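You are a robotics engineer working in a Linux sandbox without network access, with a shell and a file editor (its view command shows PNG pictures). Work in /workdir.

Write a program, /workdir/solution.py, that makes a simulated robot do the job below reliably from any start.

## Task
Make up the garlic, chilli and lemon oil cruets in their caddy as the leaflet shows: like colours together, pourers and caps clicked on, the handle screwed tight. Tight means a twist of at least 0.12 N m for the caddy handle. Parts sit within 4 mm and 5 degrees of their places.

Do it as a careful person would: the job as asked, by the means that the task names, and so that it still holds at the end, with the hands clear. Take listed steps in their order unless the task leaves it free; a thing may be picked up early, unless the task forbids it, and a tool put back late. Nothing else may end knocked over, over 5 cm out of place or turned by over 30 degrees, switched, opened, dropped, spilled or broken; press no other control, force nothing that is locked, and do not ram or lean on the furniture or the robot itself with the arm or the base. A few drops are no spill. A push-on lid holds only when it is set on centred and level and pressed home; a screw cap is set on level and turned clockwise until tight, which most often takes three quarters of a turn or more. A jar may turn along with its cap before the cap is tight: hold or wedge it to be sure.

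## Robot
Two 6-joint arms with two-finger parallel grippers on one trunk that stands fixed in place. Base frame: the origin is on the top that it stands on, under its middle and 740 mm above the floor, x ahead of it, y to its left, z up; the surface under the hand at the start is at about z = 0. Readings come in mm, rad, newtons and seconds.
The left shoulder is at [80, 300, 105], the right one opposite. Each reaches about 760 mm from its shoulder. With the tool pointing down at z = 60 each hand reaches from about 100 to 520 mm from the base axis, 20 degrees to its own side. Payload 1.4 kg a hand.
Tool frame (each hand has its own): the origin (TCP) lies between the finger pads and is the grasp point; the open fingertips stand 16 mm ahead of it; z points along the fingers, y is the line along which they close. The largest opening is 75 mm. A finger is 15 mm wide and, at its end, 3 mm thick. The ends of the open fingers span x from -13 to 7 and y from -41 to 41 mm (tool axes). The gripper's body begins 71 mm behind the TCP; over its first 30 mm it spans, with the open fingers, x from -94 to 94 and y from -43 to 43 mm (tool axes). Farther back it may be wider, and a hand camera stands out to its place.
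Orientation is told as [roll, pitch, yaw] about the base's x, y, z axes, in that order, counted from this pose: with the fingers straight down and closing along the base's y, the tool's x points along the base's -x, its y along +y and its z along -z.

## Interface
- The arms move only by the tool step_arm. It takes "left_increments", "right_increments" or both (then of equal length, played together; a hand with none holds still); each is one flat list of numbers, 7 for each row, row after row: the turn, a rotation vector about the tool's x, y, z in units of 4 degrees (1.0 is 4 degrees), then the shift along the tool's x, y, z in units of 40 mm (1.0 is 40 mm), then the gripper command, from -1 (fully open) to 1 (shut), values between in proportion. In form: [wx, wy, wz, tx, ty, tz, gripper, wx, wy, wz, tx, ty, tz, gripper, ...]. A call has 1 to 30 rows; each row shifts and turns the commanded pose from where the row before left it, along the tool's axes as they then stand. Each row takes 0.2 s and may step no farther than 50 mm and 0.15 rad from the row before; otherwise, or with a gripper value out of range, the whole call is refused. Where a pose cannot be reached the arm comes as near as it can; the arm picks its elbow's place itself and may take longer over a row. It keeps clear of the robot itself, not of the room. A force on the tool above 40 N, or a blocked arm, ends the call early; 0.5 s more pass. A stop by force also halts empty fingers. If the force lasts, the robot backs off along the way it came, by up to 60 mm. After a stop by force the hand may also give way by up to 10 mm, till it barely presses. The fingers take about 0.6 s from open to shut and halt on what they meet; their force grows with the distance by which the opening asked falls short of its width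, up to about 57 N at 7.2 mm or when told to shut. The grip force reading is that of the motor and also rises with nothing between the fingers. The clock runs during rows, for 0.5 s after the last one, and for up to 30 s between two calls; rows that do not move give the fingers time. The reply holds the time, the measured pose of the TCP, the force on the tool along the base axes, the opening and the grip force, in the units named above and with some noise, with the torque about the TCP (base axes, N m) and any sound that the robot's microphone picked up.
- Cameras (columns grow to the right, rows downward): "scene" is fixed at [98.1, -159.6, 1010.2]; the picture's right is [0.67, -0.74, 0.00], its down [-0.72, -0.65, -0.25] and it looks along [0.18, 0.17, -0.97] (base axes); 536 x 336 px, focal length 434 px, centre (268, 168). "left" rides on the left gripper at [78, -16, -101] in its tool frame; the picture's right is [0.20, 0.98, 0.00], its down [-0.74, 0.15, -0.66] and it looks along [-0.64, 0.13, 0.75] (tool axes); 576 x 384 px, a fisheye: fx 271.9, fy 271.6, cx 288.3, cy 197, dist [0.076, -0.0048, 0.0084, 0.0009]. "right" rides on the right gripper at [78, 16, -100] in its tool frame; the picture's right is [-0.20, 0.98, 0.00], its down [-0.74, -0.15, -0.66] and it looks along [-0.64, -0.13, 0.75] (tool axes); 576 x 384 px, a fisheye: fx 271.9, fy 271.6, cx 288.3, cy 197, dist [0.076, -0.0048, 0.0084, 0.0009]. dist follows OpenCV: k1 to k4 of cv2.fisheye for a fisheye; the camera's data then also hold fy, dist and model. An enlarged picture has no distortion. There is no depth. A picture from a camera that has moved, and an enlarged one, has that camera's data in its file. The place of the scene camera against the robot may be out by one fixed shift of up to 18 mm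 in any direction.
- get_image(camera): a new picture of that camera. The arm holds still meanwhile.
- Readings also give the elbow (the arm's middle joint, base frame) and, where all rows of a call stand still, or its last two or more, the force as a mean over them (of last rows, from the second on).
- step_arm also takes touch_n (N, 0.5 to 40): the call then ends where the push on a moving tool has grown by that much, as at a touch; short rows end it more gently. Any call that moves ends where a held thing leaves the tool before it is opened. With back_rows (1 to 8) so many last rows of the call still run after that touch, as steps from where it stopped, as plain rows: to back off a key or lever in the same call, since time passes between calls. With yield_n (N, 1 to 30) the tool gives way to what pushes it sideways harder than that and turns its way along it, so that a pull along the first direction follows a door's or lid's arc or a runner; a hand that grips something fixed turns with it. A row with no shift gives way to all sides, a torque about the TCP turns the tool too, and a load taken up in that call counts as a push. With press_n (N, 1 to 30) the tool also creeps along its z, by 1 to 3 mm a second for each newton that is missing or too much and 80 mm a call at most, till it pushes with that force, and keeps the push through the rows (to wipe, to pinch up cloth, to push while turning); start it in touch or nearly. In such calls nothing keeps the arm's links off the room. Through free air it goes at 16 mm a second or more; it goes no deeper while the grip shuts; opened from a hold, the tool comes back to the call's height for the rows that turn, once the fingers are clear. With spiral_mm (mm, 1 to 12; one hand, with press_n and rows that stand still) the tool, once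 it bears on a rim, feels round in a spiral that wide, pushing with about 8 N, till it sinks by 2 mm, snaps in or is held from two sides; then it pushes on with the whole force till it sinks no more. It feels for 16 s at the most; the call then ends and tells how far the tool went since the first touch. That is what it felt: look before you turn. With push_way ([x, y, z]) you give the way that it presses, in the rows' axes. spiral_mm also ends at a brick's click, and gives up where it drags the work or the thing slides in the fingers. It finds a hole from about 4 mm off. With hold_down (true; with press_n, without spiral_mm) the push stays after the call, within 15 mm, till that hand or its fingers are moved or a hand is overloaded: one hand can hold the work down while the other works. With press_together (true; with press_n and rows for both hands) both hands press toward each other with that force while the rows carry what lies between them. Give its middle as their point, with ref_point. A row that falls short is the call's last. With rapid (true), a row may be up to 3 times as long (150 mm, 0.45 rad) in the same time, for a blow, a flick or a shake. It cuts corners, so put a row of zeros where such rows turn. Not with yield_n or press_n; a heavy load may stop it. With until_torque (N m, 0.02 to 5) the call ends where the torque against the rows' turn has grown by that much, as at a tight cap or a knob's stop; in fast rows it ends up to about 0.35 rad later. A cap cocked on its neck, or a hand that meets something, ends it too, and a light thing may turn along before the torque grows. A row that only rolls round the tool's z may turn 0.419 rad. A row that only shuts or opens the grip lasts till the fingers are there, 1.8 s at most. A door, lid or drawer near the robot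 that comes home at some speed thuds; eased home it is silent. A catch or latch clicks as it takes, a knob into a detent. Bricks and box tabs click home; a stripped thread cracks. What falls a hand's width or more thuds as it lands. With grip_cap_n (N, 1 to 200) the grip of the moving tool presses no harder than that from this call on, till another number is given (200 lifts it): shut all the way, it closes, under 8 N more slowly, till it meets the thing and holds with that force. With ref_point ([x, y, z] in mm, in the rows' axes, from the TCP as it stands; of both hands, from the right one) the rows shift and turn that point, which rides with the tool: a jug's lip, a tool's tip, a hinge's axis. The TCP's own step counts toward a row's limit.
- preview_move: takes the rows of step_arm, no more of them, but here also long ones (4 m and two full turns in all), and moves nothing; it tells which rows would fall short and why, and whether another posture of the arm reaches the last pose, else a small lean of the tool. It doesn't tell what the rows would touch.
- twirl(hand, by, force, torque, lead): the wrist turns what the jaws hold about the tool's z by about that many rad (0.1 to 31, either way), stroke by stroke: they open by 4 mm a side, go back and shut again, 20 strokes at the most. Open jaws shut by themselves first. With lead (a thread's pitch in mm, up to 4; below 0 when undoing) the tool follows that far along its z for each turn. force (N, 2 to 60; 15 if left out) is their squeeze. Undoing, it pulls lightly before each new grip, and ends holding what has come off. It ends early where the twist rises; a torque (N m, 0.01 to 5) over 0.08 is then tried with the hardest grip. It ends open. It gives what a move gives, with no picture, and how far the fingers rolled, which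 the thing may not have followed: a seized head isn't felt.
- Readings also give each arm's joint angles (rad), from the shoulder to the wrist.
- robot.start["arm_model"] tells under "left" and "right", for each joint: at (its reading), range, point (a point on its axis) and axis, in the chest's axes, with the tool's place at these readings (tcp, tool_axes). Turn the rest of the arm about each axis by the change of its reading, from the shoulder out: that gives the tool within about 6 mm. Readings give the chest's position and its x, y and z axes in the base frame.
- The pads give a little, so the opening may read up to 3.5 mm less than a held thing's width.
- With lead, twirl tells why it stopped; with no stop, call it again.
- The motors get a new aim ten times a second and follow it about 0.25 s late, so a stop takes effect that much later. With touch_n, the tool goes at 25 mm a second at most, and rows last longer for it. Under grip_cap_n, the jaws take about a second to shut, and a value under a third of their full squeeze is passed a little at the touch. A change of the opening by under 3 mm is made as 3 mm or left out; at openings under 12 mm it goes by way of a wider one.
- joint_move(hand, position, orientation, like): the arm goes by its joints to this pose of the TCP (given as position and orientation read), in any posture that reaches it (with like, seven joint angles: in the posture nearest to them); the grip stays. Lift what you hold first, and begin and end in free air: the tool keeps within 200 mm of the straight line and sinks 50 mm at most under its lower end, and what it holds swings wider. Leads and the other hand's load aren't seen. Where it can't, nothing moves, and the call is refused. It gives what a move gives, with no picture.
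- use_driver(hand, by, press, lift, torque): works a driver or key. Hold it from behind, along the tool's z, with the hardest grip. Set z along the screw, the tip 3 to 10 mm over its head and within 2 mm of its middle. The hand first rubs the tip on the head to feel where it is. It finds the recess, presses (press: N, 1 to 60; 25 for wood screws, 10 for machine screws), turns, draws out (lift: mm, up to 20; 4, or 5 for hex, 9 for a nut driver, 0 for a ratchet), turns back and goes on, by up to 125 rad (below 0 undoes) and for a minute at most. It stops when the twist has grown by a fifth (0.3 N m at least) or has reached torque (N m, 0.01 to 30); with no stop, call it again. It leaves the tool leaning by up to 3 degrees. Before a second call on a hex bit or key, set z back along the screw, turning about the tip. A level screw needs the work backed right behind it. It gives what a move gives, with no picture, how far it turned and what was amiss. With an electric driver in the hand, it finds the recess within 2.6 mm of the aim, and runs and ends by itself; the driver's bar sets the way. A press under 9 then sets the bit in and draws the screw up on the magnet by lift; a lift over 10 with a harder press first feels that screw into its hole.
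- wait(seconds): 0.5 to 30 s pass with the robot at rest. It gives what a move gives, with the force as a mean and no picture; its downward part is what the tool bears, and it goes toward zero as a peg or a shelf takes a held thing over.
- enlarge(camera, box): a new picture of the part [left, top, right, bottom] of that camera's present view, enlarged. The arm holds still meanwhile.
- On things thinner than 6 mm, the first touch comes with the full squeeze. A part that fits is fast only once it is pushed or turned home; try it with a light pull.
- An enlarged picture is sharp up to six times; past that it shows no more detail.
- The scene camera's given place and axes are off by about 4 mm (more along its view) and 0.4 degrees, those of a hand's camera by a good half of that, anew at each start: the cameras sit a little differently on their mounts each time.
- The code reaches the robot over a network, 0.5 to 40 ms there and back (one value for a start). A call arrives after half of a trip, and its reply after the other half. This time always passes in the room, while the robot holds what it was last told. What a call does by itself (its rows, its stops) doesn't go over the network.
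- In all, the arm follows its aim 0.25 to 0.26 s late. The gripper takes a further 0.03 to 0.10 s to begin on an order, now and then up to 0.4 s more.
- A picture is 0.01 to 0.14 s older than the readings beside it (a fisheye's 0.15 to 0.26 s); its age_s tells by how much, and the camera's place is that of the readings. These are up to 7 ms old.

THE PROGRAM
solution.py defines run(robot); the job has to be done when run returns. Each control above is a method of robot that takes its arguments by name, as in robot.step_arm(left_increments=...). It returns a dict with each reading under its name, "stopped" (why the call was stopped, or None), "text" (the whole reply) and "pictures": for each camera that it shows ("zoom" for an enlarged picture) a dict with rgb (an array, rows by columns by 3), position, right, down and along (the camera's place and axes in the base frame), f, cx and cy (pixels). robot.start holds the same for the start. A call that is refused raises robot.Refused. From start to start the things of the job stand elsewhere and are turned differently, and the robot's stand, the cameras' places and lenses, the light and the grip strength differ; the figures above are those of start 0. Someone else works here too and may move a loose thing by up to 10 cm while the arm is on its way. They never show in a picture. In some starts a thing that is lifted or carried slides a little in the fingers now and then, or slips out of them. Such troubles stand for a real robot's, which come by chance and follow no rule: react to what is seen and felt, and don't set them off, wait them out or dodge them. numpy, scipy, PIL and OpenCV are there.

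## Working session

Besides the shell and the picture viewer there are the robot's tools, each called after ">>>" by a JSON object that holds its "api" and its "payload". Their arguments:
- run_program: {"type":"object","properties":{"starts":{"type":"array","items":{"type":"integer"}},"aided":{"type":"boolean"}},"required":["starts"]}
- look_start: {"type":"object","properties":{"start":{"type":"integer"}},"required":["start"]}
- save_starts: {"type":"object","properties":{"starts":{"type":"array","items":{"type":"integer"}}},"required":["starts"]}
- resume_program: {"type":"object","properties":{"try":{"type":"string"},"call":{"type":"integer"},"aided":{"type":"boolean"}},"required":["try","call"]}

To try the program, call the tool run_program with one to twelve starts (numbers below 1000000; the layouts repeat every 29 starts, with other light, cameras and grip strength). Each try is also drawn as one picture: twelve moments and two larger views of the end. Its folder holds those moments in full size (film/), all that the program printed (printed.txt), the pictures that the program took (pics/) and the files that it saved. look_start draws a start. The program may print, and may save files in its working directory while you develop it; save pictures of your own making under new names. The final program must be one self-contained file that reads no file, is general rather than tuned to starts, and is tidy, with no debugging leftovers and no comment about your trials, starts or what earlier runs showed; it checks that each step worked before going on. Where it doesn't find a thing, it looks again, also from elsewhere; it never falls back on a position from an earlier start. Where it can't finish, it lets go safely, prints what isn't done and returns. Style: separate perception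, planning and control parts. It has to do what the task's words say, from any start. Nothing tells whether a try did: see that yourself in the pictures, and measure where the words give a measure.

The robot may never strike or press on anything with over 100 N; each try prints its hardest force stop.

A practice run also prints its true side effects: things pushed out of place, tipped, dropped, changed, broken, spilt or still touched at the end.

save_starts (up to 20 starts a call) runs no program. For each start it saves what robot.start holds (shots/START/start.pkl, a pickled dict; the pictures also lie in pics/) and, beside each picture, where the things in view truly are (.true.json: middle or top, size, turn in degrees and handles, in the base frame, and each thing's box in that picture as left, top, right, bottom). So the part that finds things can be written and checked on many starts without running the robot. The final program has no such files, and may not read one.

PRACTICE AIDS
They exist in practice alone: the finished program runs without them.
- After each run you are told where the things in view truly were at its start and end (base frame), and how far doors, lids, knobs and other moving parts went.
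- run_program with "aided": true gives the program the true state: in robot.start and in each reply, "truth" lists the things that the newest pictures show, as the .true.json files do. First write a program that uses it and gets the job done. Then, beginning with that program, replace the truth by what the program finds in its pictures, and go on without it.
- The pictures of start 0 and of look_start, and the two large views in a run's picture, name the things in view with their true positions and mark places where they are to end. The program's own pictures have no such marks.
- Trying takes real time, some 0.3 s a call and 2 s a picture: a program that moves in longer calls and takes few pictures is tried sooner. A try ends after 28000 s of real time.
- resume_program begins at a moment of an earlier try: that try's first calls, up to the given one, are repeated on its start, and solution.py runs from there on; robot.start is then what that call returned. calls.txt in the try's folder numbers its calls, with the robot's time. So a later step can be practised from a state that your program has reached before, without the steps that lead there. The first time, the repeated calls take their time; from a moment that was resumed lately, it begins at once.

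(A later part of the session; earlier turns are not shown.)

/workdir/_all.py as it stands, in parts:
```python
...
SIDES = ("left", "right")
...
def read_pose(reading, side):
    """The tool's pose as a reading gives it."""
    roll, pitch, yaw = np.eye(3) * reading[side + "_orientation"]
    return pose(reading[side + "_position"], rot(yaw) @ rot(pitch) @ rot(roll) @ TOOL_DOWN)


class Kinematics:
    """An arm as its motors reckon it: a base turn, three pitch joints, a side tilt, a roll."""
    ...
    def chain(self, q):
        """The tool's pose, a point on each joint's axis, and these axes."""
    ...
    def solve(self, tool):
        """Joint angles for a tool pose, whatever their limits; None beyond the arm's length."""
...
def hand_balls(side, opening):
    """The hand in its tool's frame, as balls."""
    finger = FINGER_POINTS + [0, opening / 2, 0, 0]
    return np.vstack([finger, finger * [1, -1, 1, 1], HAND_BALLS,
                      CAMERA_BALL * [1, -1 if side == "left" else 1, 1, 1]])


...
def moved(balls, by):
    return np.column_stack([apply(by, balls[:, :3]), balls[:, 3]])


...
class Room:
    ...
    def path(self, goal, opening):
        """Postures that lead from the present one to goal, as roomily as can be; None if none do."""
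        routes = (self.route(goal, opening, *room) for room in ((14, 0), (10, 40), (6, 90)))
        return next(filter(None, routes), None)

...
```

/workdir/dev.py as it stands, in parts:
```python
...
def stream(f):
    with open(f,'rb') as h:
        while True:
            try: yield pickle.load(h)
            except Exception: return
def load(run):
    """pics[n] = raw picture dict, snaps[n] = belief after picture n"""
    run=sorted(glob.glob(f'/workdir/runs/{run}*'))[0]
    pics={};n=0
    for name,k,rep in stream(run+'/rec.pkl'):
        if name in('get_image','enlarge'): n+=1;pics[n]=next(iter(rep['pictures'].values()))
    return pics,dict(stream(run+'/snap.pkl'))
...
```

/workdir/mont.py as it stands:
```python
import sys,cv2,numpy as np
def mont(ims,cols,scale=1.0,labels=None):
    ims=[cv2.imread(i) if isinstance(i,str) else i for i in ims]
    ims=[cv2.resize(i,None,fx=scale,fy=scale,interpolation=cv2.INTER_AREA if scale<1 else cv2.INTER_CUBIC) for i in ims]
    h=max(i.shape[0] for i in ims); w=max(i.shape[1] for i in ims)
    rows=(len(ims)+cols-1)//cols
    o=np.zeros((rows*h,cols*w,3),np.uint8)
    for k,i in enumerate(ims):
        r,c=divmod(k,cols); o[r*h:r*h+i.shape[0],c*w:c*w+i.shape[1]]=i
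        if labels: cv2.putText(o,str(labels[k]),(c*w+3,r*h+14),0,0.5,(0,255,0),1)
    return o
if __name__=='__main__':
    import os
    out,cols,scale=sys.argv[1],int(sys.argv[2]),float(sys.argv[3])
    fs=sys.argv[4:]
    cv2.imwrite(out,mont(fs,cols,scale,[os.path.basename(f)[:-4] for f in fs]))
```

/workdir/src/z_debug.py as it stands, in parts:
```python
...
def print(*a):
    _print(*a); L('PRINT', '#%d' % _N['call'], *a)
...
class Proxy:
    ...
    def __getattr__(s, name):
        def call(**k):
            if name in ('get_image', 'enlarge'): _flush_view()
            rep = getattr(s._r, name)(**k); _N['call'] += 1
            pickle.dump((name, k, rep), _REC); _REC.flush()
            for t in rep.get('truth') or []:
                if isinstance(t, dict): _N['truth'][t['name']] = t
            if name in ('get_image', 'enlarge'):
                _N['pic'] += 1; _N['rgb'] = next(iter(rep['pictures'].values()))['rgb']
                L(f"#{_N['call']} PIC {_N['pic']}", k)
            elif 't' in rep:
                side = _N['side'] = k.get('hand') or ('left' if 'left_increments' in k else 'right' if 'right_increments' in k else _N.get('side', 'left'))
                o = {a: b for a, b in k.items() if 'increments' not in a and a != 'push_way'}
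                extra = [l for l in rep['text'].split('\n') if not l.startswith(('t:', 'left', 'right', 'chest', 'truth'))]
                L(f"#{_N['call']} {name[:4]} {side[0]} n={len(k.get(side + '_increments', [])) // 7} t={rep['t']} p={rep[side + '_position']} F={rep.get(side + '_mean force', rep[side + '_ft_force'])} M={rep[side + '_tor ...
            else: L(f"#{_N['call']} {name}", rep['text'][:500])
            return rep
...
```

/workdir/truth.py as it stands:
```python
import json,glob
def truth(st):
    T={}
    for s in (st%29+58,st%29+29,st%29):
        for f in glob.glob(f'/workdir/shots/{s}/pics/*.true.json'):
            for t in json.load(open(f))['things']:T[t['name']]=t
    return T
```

```bash
cd /workdir && sed -n '538,575p' runs/026_start3/log.txt | cut -c1-200 | sed 's/, / /g'; echo; sed -n '1076,1100p' runs/026_start6/log.txt | cut -c1-420| sed 's/, / /g'
```

```text
PLAN white infuser ('left' 'cost 1.5 tilt 55 open 46' 'gap' 3.0 'w' 25 None)
#189 step r n=29 t=341.5 p=[233.5 -383.9 300.4] F=[0.2 0.3 -0.1] M=[0.02 -0.02 -0.02] w=42.2   
    REACH left caddy 0.9
    REACH left white infuser 2.2
#190 step l n=30 t=348.3 p=[219.2 177.5 139.3] F=[1.5 1.4 -1.1] M=[-0.02 -0.03 -0.04] w=46.1   
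#191 step l n=19 t=352.6 p=[127.6 120.1 72.1] F=[0.2 0.0 1.2] M=[0.03 0.0 0.01] w=46.1   
#192 PIC 57 {'camera': 'left'}
     white infuser seen m0.64 t1.7 s1 v1.00 b2.7; m0.66 t1.7 s0 v1.00 b5.7; d [-1.91 -0.66  0.03] at [170.5  87.3  16.3] lean 87.3 true [168.  89.  16.] 87
     tray hidden m0.99 t1.0 s0 v0.16 b1.5; d [0. 0. 0.] at [ 323.  -107.7    5. ] lean 0.1 true [ 320. -105.   13.] 0
#193 PIC 58 {'camera': 'left' 'box': [197 0 390 193]}
     white infuser seen m0.75 t1.7 s1 v1.00 b0.2; d [-0.06  0.19  0.28] at [170.5  87.6  16.4] lean 87.3 true [168.  89.  16.] 87
    WAY False m0.85 t1.7 s0 v1.00 b0.0; m0.85 t1.7 s0 v1.00 b0.0; m0.54 t0.4 s0 v1.00 b0.0; head 149
#194 step l n=3 t=354.1 p=[127.3 119.8 65.9] F=[1.5 -0.3 -0.8] M=[0.04 0.01 0.01] w=46.1   
#195 step l n=3 t=354.8 p=[127.6 120.0 65.8] F=[-0.6 -0.3 0.2] M=[-0.01 -0.02 -0.01] w=46.1   
#196 step l n=3 t=355.5 p=[127.6 120.0 65.8] F=[1.2 0.7 0.2] M=[-0.01 0.02 0.03] w=46.1   
#197 step l n=3 t=356.3 p=[127.6 120.0 65.8] F=[-0.1 -0.5 -0.6] M=[0.0 0.0 0.01] w=46.1   
#198 step l n=3 t=357.0 p=[127.6 120.0 65.8] F=[-0.3 1.4 -0.2] M=[-0.03 0.02 -0.01] w=46.1   
#199 PIC 59 {'camera': 'left' 'box': [194 0 393 199]}
     white infuser seen m0.80 t1.7 s1 v1.00 b0.7; d [0.3  0.38 0.14] at [170.6  87.8  16.4] lean 87.3 true [168.  89.  16.] 87
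    WAY False m0.84 t1.7 s0 v1.00 b0.0; m0.84 t1.7 s0 v1.00 b0.0; m0.52 t0.4 s0 v1.00 b0.0; head 149
#200 step l n=4 t=358.1 p=[127.6 120.0 65.8] F=[-0.3 0.1 0.0] M=[-0.01 0.0 0.0] w=46.1 {'touch_n': 12}  
#201 step l n=4 t=358.9 p=[127.6 120.0 65.8] F=[0.4 1.0 0.0] M=[0.01 0.0 0.03] w=46.1   
#202 step l n=4 t=359.6 p=[127.6 120.0 65.8] F=[0.2 -0.4 0.9] M=[-0.04 -0.01 0.02] w=46.1   
#203 step l n=4 t=360.3 p=[127.6 120.0 65.8] F=[-0.1 0.8 0.1] M=[0.01 0.0 0.03] w=46.1   
#204 step l n=4 t=361.0 p=[127.6 120.0 65.8] F=[0.3 0.5 -0.5] M=[-0.02 -0.04 -0.01] w=46.1   
#205 PIC 60 {'camera': 'left' 'box': [193 0 392 199]}
     white infuser seen m0.79 t1.7 s0 v1.00 b0.1; d [0.03 0.03 0.13] at [170.6  87.8  16.4] lean 87.3 true [168.  89.  16.] 87
    WAY False m0.84 t1.7 s0 v1.00 b0.0; m0.84 t1.7 s0 v1.00 b0.0; m0.55 t0.5 s0 v1.00 b0.0; head 149
#206 step l n=4 t=362.0 p=[127.6 120.0 65.8] F=[0.0 0.1 -0.2] M=[-0.01 0.01 0.0] w=46.1   
#207 step l n=4 t=362.8 p=[127.6 120.0 65.8] F=[0.1 0.1 0.6] M=[0.02 -0.02 -0.01] w=46.1   
#208 step l n=4 t=363.5 p=[127.6 120.0 65.8] F=[-0.3 0.1 0.2] M=[0.01 -0.01 0.01] w=46.1   
#209 step l n=4 t=364.2 p=[127.6 120.0 65.8] F=[-0.5 0.2 0.2] M=[-0.01 -0.01 -0.03] w=46.1   
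== close_on ['' 'white infuser'] cpu 96
#210 step l n=3 t=365.7 p=[127.5 120.3 64.3] F=[0.41 -0.01 -0.2] M=[-0.03 -0.03 0.0] w=16.0   
#211 step l n=3 t=367.0 p=[127.7 120.2 64.4] F=[0.29 0.99 -0.56] M=[0.01 0.0 0.01] w=37.1   
#212 step l n=5 t=368.6 p=[127.1 120.4 104.1] F=[-0.6 1.3 0.0] M=[0.03 0.01 0.02] w=37.1   
PRINT #212 Trying again: the fingers did not close on the white infuser
== pick ['white infuser'] cpu 96

#417 step r n=2 t=774.4 p=[321.3 -92.4 31.6] F=[0.2 1.3 -0.6] M=[-0.02 -0.03 -0.04] w=63.0   
#418 step r n=2 t=775.4 p=[321.3 -92.5 31.6] F=[-0.4 0.7 -0.3] M=[-0.05 -0.03 0.01] w=63.0   
#419 PIC 115 {'camera': 'right' 'box': [178 59 367 248]}
     white pourer seen m0.90 t0.3 s2 v1.00 b1.4; d [ 0.22 -0.29 -0.87] at [335.2 -80.5  27.8] lean 89.9 true [322. -90.  28.] 90
    WAY False m0.45 t0.4 s0 v0.93 b0.0; m0.42 t0.3 s1 v0.86 b0.0; m0.45 t0.4 s0 v0.91 b0.0; head -62
== close_on ['' 'white pourer'] cpu 247
#420 step r n=3 t=780.3 p=[320.2 -92.5 31.1] F=[1.12 0.24 0.19] M=[0.01 -0.03 0.01] w=45.8   
#421 step r n=4 t=781.6 p=[319.8 -93.3 59.0] F=[-0.5 0.8 -1.0] M=[-0.01 -0.02 0.01] w=45.8   
== carry ['white pourer'] cpu 247
#422 step r n=30 t=787.9 p=[176.3 -178.6 64.9] F=[0.5 -1.8 -1.1] M=[0.06 0.06 0.0] w=45.8   
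#423 step r n=1 t=788.6 p=[175.8 -178.3 64.9] F=[0.5 0.17 -0.28] M=[0.0 0.04 0.0] w=45.8   
PRINT #423 Trying again: the right arm did not get through: None
== carry ['white pourer'] cpu 248
#424 step r n=6 t=789.9 p=[175.9 -178.7 64.8] F=[0.8 0.6 -0.1] M=[-0.02 0.03 0.03] w=45.8   
PRINT #424 Trying again: the right arm did not get through: None
== carry ['white pourer'] cpu 248
#425 step r n=6 t=791.1 p=[175.9 -178.7 64.8] F=[-0.3 0.8 -0.1] M=[-0.02 0.02 -0.02] w=45.8   
PRINT #425 Trying again: the right arm did not get through: None
== carry ['white pourer'] cpu 248
#426 step r n=6 t=792.3 p=[175.9 -178.8 64.8] F=[0.5 0.6 -0.5] M=[-0.01 0.03 0.02] w=45.8   
PRINT #426 Trying again: the right arm did not get through: None
== carry ['white pourer'] cpu 249
#427 step r n=6 t=793.6 p=[175.9 -178.8 64.8] F=[0.5 0.6 -0.5] M=[0.01 0.03 0.03] w=45.8   
PRINT #427 Trying again: the right arm did not get through: None
== carry ['white pourer'] cpu 249
```

```bash
cd /workdir && cat > t18.py <<'EOF'
exec(open('dev.py').read())
for run,calls,side in (('026_start3',(191,194,200),'left'),('026_start6',(422,424),'right')):
    recs=list((n,k,{a:b for a,b in r.items() if a!='pictures'} if i else r) for i,(n,k,r) in enumerate(stream(f'runs/{run}/rec.pkl')))
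    K=Kinematics(recs[0][2],side)
    for c in calls:
        r=recs[c][2]; T=read_pose(r,side); q=K.solve(T); _,pts,_=K.chain(q)
        print(run,c,'q',np.degrees(r[side+'_joint angles']).round(),'z',T[:3,2],'x',T[:3,0],'wrist',pts[4].round(),'pitch',pts[3].round(),'elbow',pts[2].round())
        hb=moved(hand_balls(side,r[side+'_width']),T); d=np.hypot(*(hb[:,:2]-K.base[:2]).T)-hb[:,3]; i=d.argmin(); print('   nearest own axis',d[i].round(),hb[i].round(),'  pole',(np.hypot(*hb[:,:2].T)-hb[:,3]).min().round())
    print(recs[calls[-1]][2]['text'][-300:]); print(np.degrees(K.limits).round().tolist())
EOF
python3 t18.py
```

```text
026_start3 191 q [ 110.  -34.    0.  151.   56.  122. -101.] z [ 0.46 -0.26 -0.85] x [ 0.74 -0.41  0.53] wrist [ 18. 181. 190.] pitch [ 20. 188. 263.] elbow [102. 418. 325.]
   nearest own axis 70.0 [ 60. 217.  91.  13.]   pole 102.0
026_start3 194 q [ 110.  -33.    0.  153.   54.  122. -102.] z [ 0.46 -0.26 -0.85] x [ 0.74 -0.41  0.53] wrist [ 18. 182. 183.] pitch [ 21. 189. 257.] elbow [102. 418. 326.]
   nearest own axis 70.0 [ 60. 217.  84.  13.]   pole 102.0
026_start3 200 q [ 109.  -33.    0.  153.   54.  122. -102.] z [ 0.46 -0.26 -0.85] x [ 0.74 -0.41  0.53] wrist [ 18. 181. 183.] pitch [ 21. 189. 257.] elbow [102. 418. 326.]
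   nearest own axis 70.0 [ 61. 217.  84.  13.]   pole 102.0
_width: 42.2
right_gripper_force: 0.0
right_joint angles: [-0.442, -0.443, 0.0, 1.477, 1.478, 1.6, 0.07]
right_elbow: [-24.0, -260.0, 343.9]
left joints allow a turn about the tool's z of: [0.175, 0.0]
chest position: [-0.2, 0.0, 105.2]
chest axes: [[1.0, 0.0, 0.0], [0.0, 1.0, 0.0], [0.0, 0.0, 1.0]]
[[-148.0, 173.0], [-88.0, 118.0], [2.0, 175.0], [-88.0, 88.0], [2.0, 178.0], [-118.0, 118.0]]
026_start6 422 q [ 93. -14.   0. 144.  66. 121. -73.] z [ 0.53 -0.21 -0.82] x [ 0.82 -0.09  0.56] wrist [  52. -139.  176.] pitch [  50. -118.  247.] elbow [  62. -343.  362.]
   nearest own axis 81.0 [  78. -208.   97.   13.]   pole 113.0
026_start6 424 q [ 93. -14.   0. 145.  66. 122. -73.] z [ 0.54 -0.21 -0.82] x [ 0.82 -0.09  0.56] wrist [  50. -140.  176.] pitch [  49. -119.  247.] elbow [  63. -343.  361.]
   nearest own axis 80.0 [  62. -207.   85.   13.]   pole 113.0
right hand out of reach, approached as far as the arm can: row 2 (row 2: the arm would meet the robot's body; short by 2.0 mm and 0.07 rad)
right joints allow a turn about the tool's z of: [0.0, -0.349]
chest position: [0.0, 0.1, 105.1]
chest axes: [[1.0, 0.0, 0.0], [0.0, 1.0, 0.0], [0.0, 0.0, 1.0]]
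[[-148.0, 173.0], [-88.0, 118.0], [2.0, 175.0], [-88.0, 88.0], [2.0, 178.0], [-118.0, 118.0]]
```

```bash
cd /workdir && grep -h "out of reach" runs/02[2-6]*/log.txt | sed -E 's/F=.*w=[0-9.]+//' | cut -c1-260 | awk 'NR%1==0' | head -30; grep -c "out of reach" runs/02[2-6]*/log.txt; python3 - <<'EOF'
import pickle
f=open('/workdir/runs/026_start3/rec.pkl','rb')
for i in range(202):
    n,k,r=pickle.load(f)
    if i in(191,194,195,200): print(i,[l for l in r['text'].split('\n') if 'reach' in l or 'allow' in l], [x for x in r.keys() if not x.startswith(('left_','right_'))])
EOF
```

```text
runs/022_start1/log.txt:0
runs/023_start2/log.txt:0
runs/023_start22/log.txt:0
runs/023_start30/log.txt:0
runs/023_start5/log.txt:0
runs/024_start2/log.txt:0
runs/024_start22/log.txt:0
runs/024_start28/log.txt:0
runs/024_start30/log.txt:0
runs/024_start5/log.txt:0
runs/024_start9/log.txt:0
runs/025_start3/log.txt:0
runs/025_start6/log.txt:0
runs/026_start3/log.txt:0
runs/026_start6/log.txt:0
191 ["left joints allow a turn about the tool's z of: [0.175, -1.745]"] ['stopped', 'text', 't', "left joints allow a turn about the tool's z of", 'chest position', 'chest axes', 'truth', 'pictures']
194 ["left hand out of reach, approached as far as the arm can: row 1 (row 1: the arm would meet the robot's body; short by 5.0 mm and 0.0 rad)", "left joints allow a turn about the tool's z of: [0.175, 0.0]"] ['stopped', 'text', 't', 'left hand out of reach, approached as far as the arm can', "left joints allow a turn about the tool's z of", 'chest position', 'chest axes', 'truth', 'pictures']
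195 ["left hand out of reach, approached as far as the arm can: row 1 (row 1: the arm would meet the robot's body; short by 9.0 mm and 0.0 rad)", "left joints allow a turn about the tool's z of: [0.175, 0.0]"] ['stopped', 'text', 't', 'left hand out of reach, approached as far as the arm can', "left joints allow a turn about the tool's z of", 'chest position', 'chest axes', 'truth', 'pictures']
200 ["left hand out of reach, approached as far as the arm can: row 1 (row 1: the arm would meet the robot's body; short by 10.0 mm and 0.0 rad)", "left joints allow a turn about the tool's z of: [0.175, 0.0]"] ['stopped', 'text', 't', 'left hand out of reach, approached as far as the arm can', "left joints allow a turn about the tool's z of", 'chest position', 'chest axes', 'truth', 'pictures']
```

View /workdir/runs/026_start6/film.png

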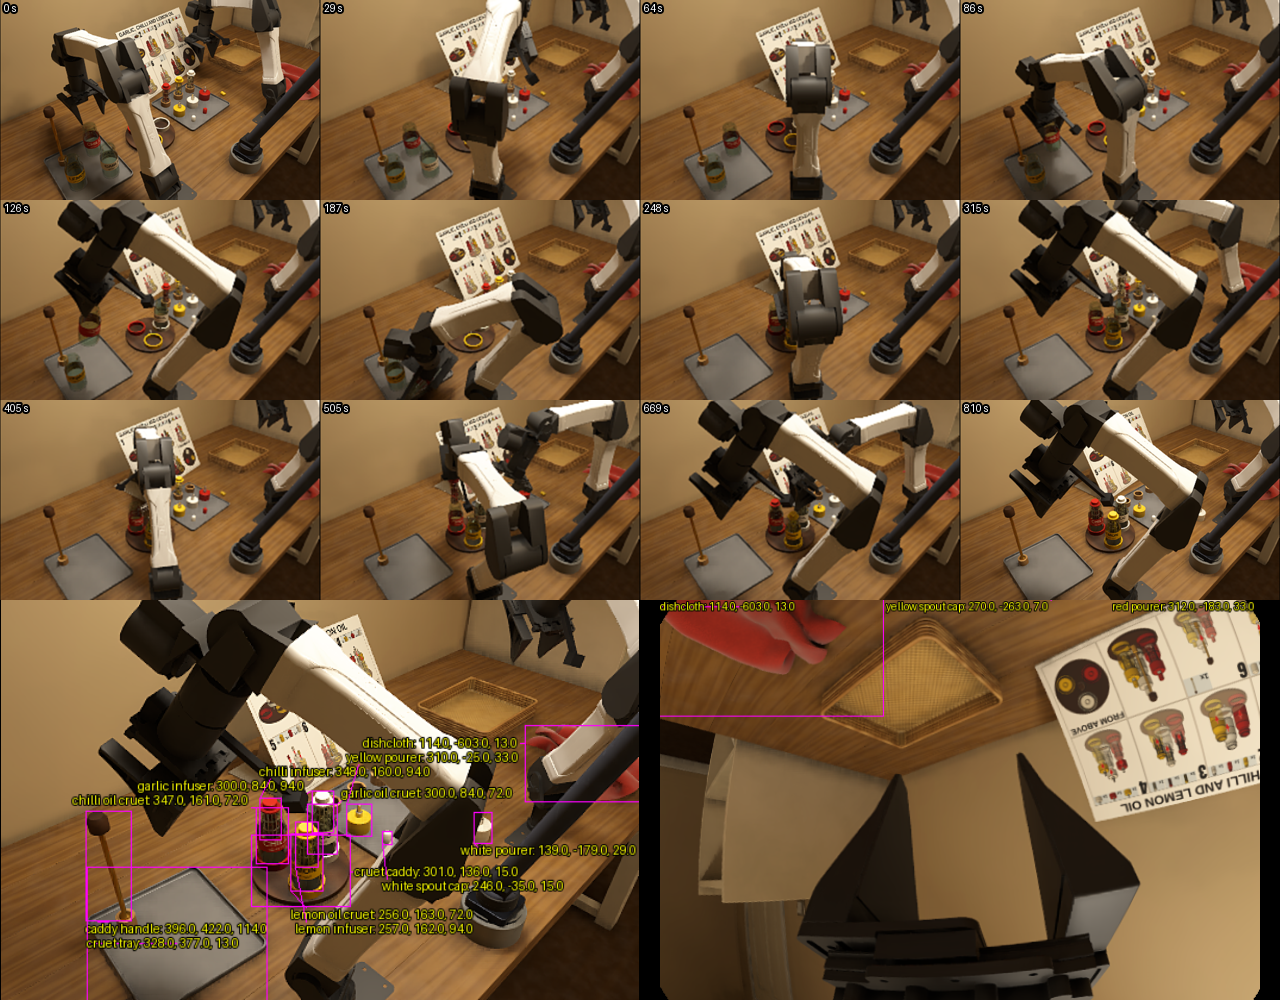

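```bash
cd /workdir && cat > t18.py <<'EOF'
exec(open('dev.py').read())
import re
for run in sorted(glob.glob('runs/0[012]*')):
    if not os.path.exists(run+'/rec.pkl') if (os:=__import__('os')) else 0: continue
    best=[]; bl=[]
    for i,(n,k,r) in enumerate(stream(run+'/rec.pkl')):
        if i==0: K={s:Kinematics(r,s) for s in SIDES}; continue
        if n!='step_arm': continue
        side='left' if 'left_increments' in k else 'right'; T=read_pose(r,side)
        hb=moved(hand_balls(side,r[side+'_width']),T); d=np.hypot(*(hb[:,:2]-K[side].base[:2]).T)-hb[:,3]; j=d.argmin()
        m=[l for l in r['text'].split('\n') if 'out of reach' in l]
        row=(round(d[j]),round(hb[j,2]),i,side[0])
        if m: bl.append((*row,np.degrees(r[side+'_joint angles']).round().astype(int).tolist(),re.sub('.*\(row \d+: ','',m[0])[:70]))
        else: best.append(row)
    print(run,'nearest ok',sorted(best)[:2],'blocked',len(bl))
    for b in bl[:1]+bl[len(bl)//2:][:1]*(len(bl)>2): print('     ',b)
EOF
python3 t18.py 2>&1 | grep -v Warn | cut -c1-200 | tail -50; du -sh runs; df -h /workdir | tail -1
```

```text
  if m: bl.append((*row,np.degrees(r[side+'_joint angles']).round().astype(int).tolist(),re.sub('.*\(row \d+: ','',m[0])[:70]))
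runs/010_start1 nearest ok [(-12, 252, 20, 'r'), (33, 336, 9, 'l')] blocked 0
runs/011_start1 nearest ok [(28, 267, 15, 'l'), (35, 339, 3, 'r')] blocked 0
runs/012_start1 nearest ok [(27, 266, 15, 'l'), (35, 339, 3, 'r')] blocked 0
runs/013_start1 nearest ok [(29, 294, 164, 'l'), (36, 338, 152, 'l')] blocked 0
runs/014_start1 nearest ok [(-1, 242, 10, 'l'), (36, 340, 3, 'r')] blocked 0
runs/015_start1 nearest ok [(-3, 241, 10, 'l'), (36, 340, 3, 'r')] blocked 0
runs/016_start1 nearest ok [(-4, 242, 10, 'l'), (36, 339, 3, 'r')] blocked 0
runs/017_start1 nearest ok [(-3, 240, 10, 'l'), (36, 340, 3, 'r')] blocked 1
      (83, 186, 263, 'l', [54, -31, 0, 127, 50, 93, 4], "the arm can't take that pose from this posture; short by 0.0 mm and 0.")
runs/018_start1 nearest ok [(37, 334, 24, 'l'), (43, 339, 25, 'r')] blocked 0
runs/019_start1 nearest ok [(91, 308, 14, 'l'), (94, 280, 40, 'l')] blocked 0
runs/020_start1 nearest ok [] blocked 0
runs/021_start1 nearest ok [(92, 283, 64, 'l'), (93, 278, 24, 'l')] blocked 0
runs/022_start1 nearest ok [(94, 286, 7, 'l'), (94, 286, 21, 'l')] blocked 0
runs/023_start2 nearest ok [(34, 339, 187, 'r'), (35, 338, 3, 'r')] blocked 0
runs/023_start22 nearest ok [(35, 336, 3, 'r'), (36, 338, 118, 'l')] blocked 0
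runs/023_start30 nearest ok [(-5, 262, 12, 'l'), (35, 338, 3, 'r')] blocked 0
runs/023_start5 nearest ok [(36, 340, 3, 'r'), (64, 440, 11, 'l')] blocked 0
runs/024_start2 nearest ok [(-6, 258, 751, 'r'), (4, 599, 230, 'l')] blocked 1
      (104, 38, 478, 'r', [55, -36, 0, 162, 9, 111, 19], "the arm would meet the robot's body; short by 13.0 mm and 0.052 rad)")
runs/024_start22 nearest ok [(-13, 348, 287, 'r'), (17, 232, 18, 'r')] blocked 0
runs/024_start28 nearest ok [(20, 362, 12, 'l'), (26, 338, 496, 'r')] blocked 0
runs/024_start30 nearest ok [(35, 338, 3, 'r'), (37, 338, 550, 'r')] blocked 1
      (202, 247, 540, 'r', [75, 5, 0, 94, 65, 104, -36], 'the arm would meet the other arm; short by 6.0 mm and 0.0 rad)')
runs/024_start5 nearest ok [(32, 338, 165, 'r'), (32, 339, 547, 'r')] blocked 0
runs/024_start9 nearest ok [(36, 338, 3, 'r'), (38, 281, 21, 'l')] blocked 0
runs/025_start3 nearest ok [(-5, 260, 46, 'r'), (19, 280, 49, 'l')] blocked 0
runs/025_start6 nearest ok [(17, 242, 47, 'r'), (24, 335, 49, 'r')] blocked 0
runs/026_start3 nearest ok [(34, 339, 3, 'r'), (36, 339, 160, 'l')] blocked 98
      (70, 84, 194, 'l', [110, -33, 0, 153, 54, 122, -102], "the arm would meet the robot's body; short by 5.0 mm and 0.0 rad)")
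      (68, 84, 268, 'l', [114, -33, 0, 153, 56, 127, -96], "the arm would meet the robot's body; short by 7.0 mm and 0.0 rad)")
runs/026_start6 nearest ok [(-11, 237, 67, 'l'), (26, 335, 283, 'r')] blocked 20
      (98, 77, 243, 'l', [107, -26, 0, 151, 46, 117, -105], "the arm would meet the robot's body; short by 9.0 mm and 0.0 rad)")
      (81, 97, 422, 'r', [93, -14, 0, 144, 66, 121, -73], "the arm would meet the robot's body; short by 3.0 mm and 0.087 rad)")
2.7G	runs
/dev/vda        252G  4.3G   77G   6% /
```

```bash
cd /workdir && ls && wc -l src/*.py && cat cfg.json
```

```text
__pycache__
_all.py
build.py
cal0.pkl
cal0.py
cal1.pkl
cal1.py
cal2.py
cfg.json
colstat.py
dev.py
e1.py
e10.py
e11.py
e12.py
e13.py
e2.py
e3.py
e4.py
e5.py
e6.py
e7.py
e8.py
e9.py
ed.py
exp.py
exp_drop.py
fingercal.py
kin.py
lg.sh
m.png
mont.py
pics
rect.py
rig.py
runs
shots
showlog.py
solution.py
src
src_bak3
src_bak4
src_bak5
src_bak6
start0
t1.py
t10.py
t11.py
t12.py
t13.py
t14.py
t15.py
t16.py
t17.py
t18.py
t2.py
t3.py
t4.py
t5.py
t6.py
t7.py
t8.py
t9.py
traycal.py
truth.py
unroll.py
view
vis0.py
   392 src/a_model.py
   384 src/b_see.py
   326 src/c_belief.py
   373 src/d_eyes.py
   610 src/e_plan.py
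   163 src/f_control.py
   567 src/g_job.py
   120 src/z_debug.py
  2935 total
{"drops":["red cruet","infuser","pourer","cap","handle"]}
```

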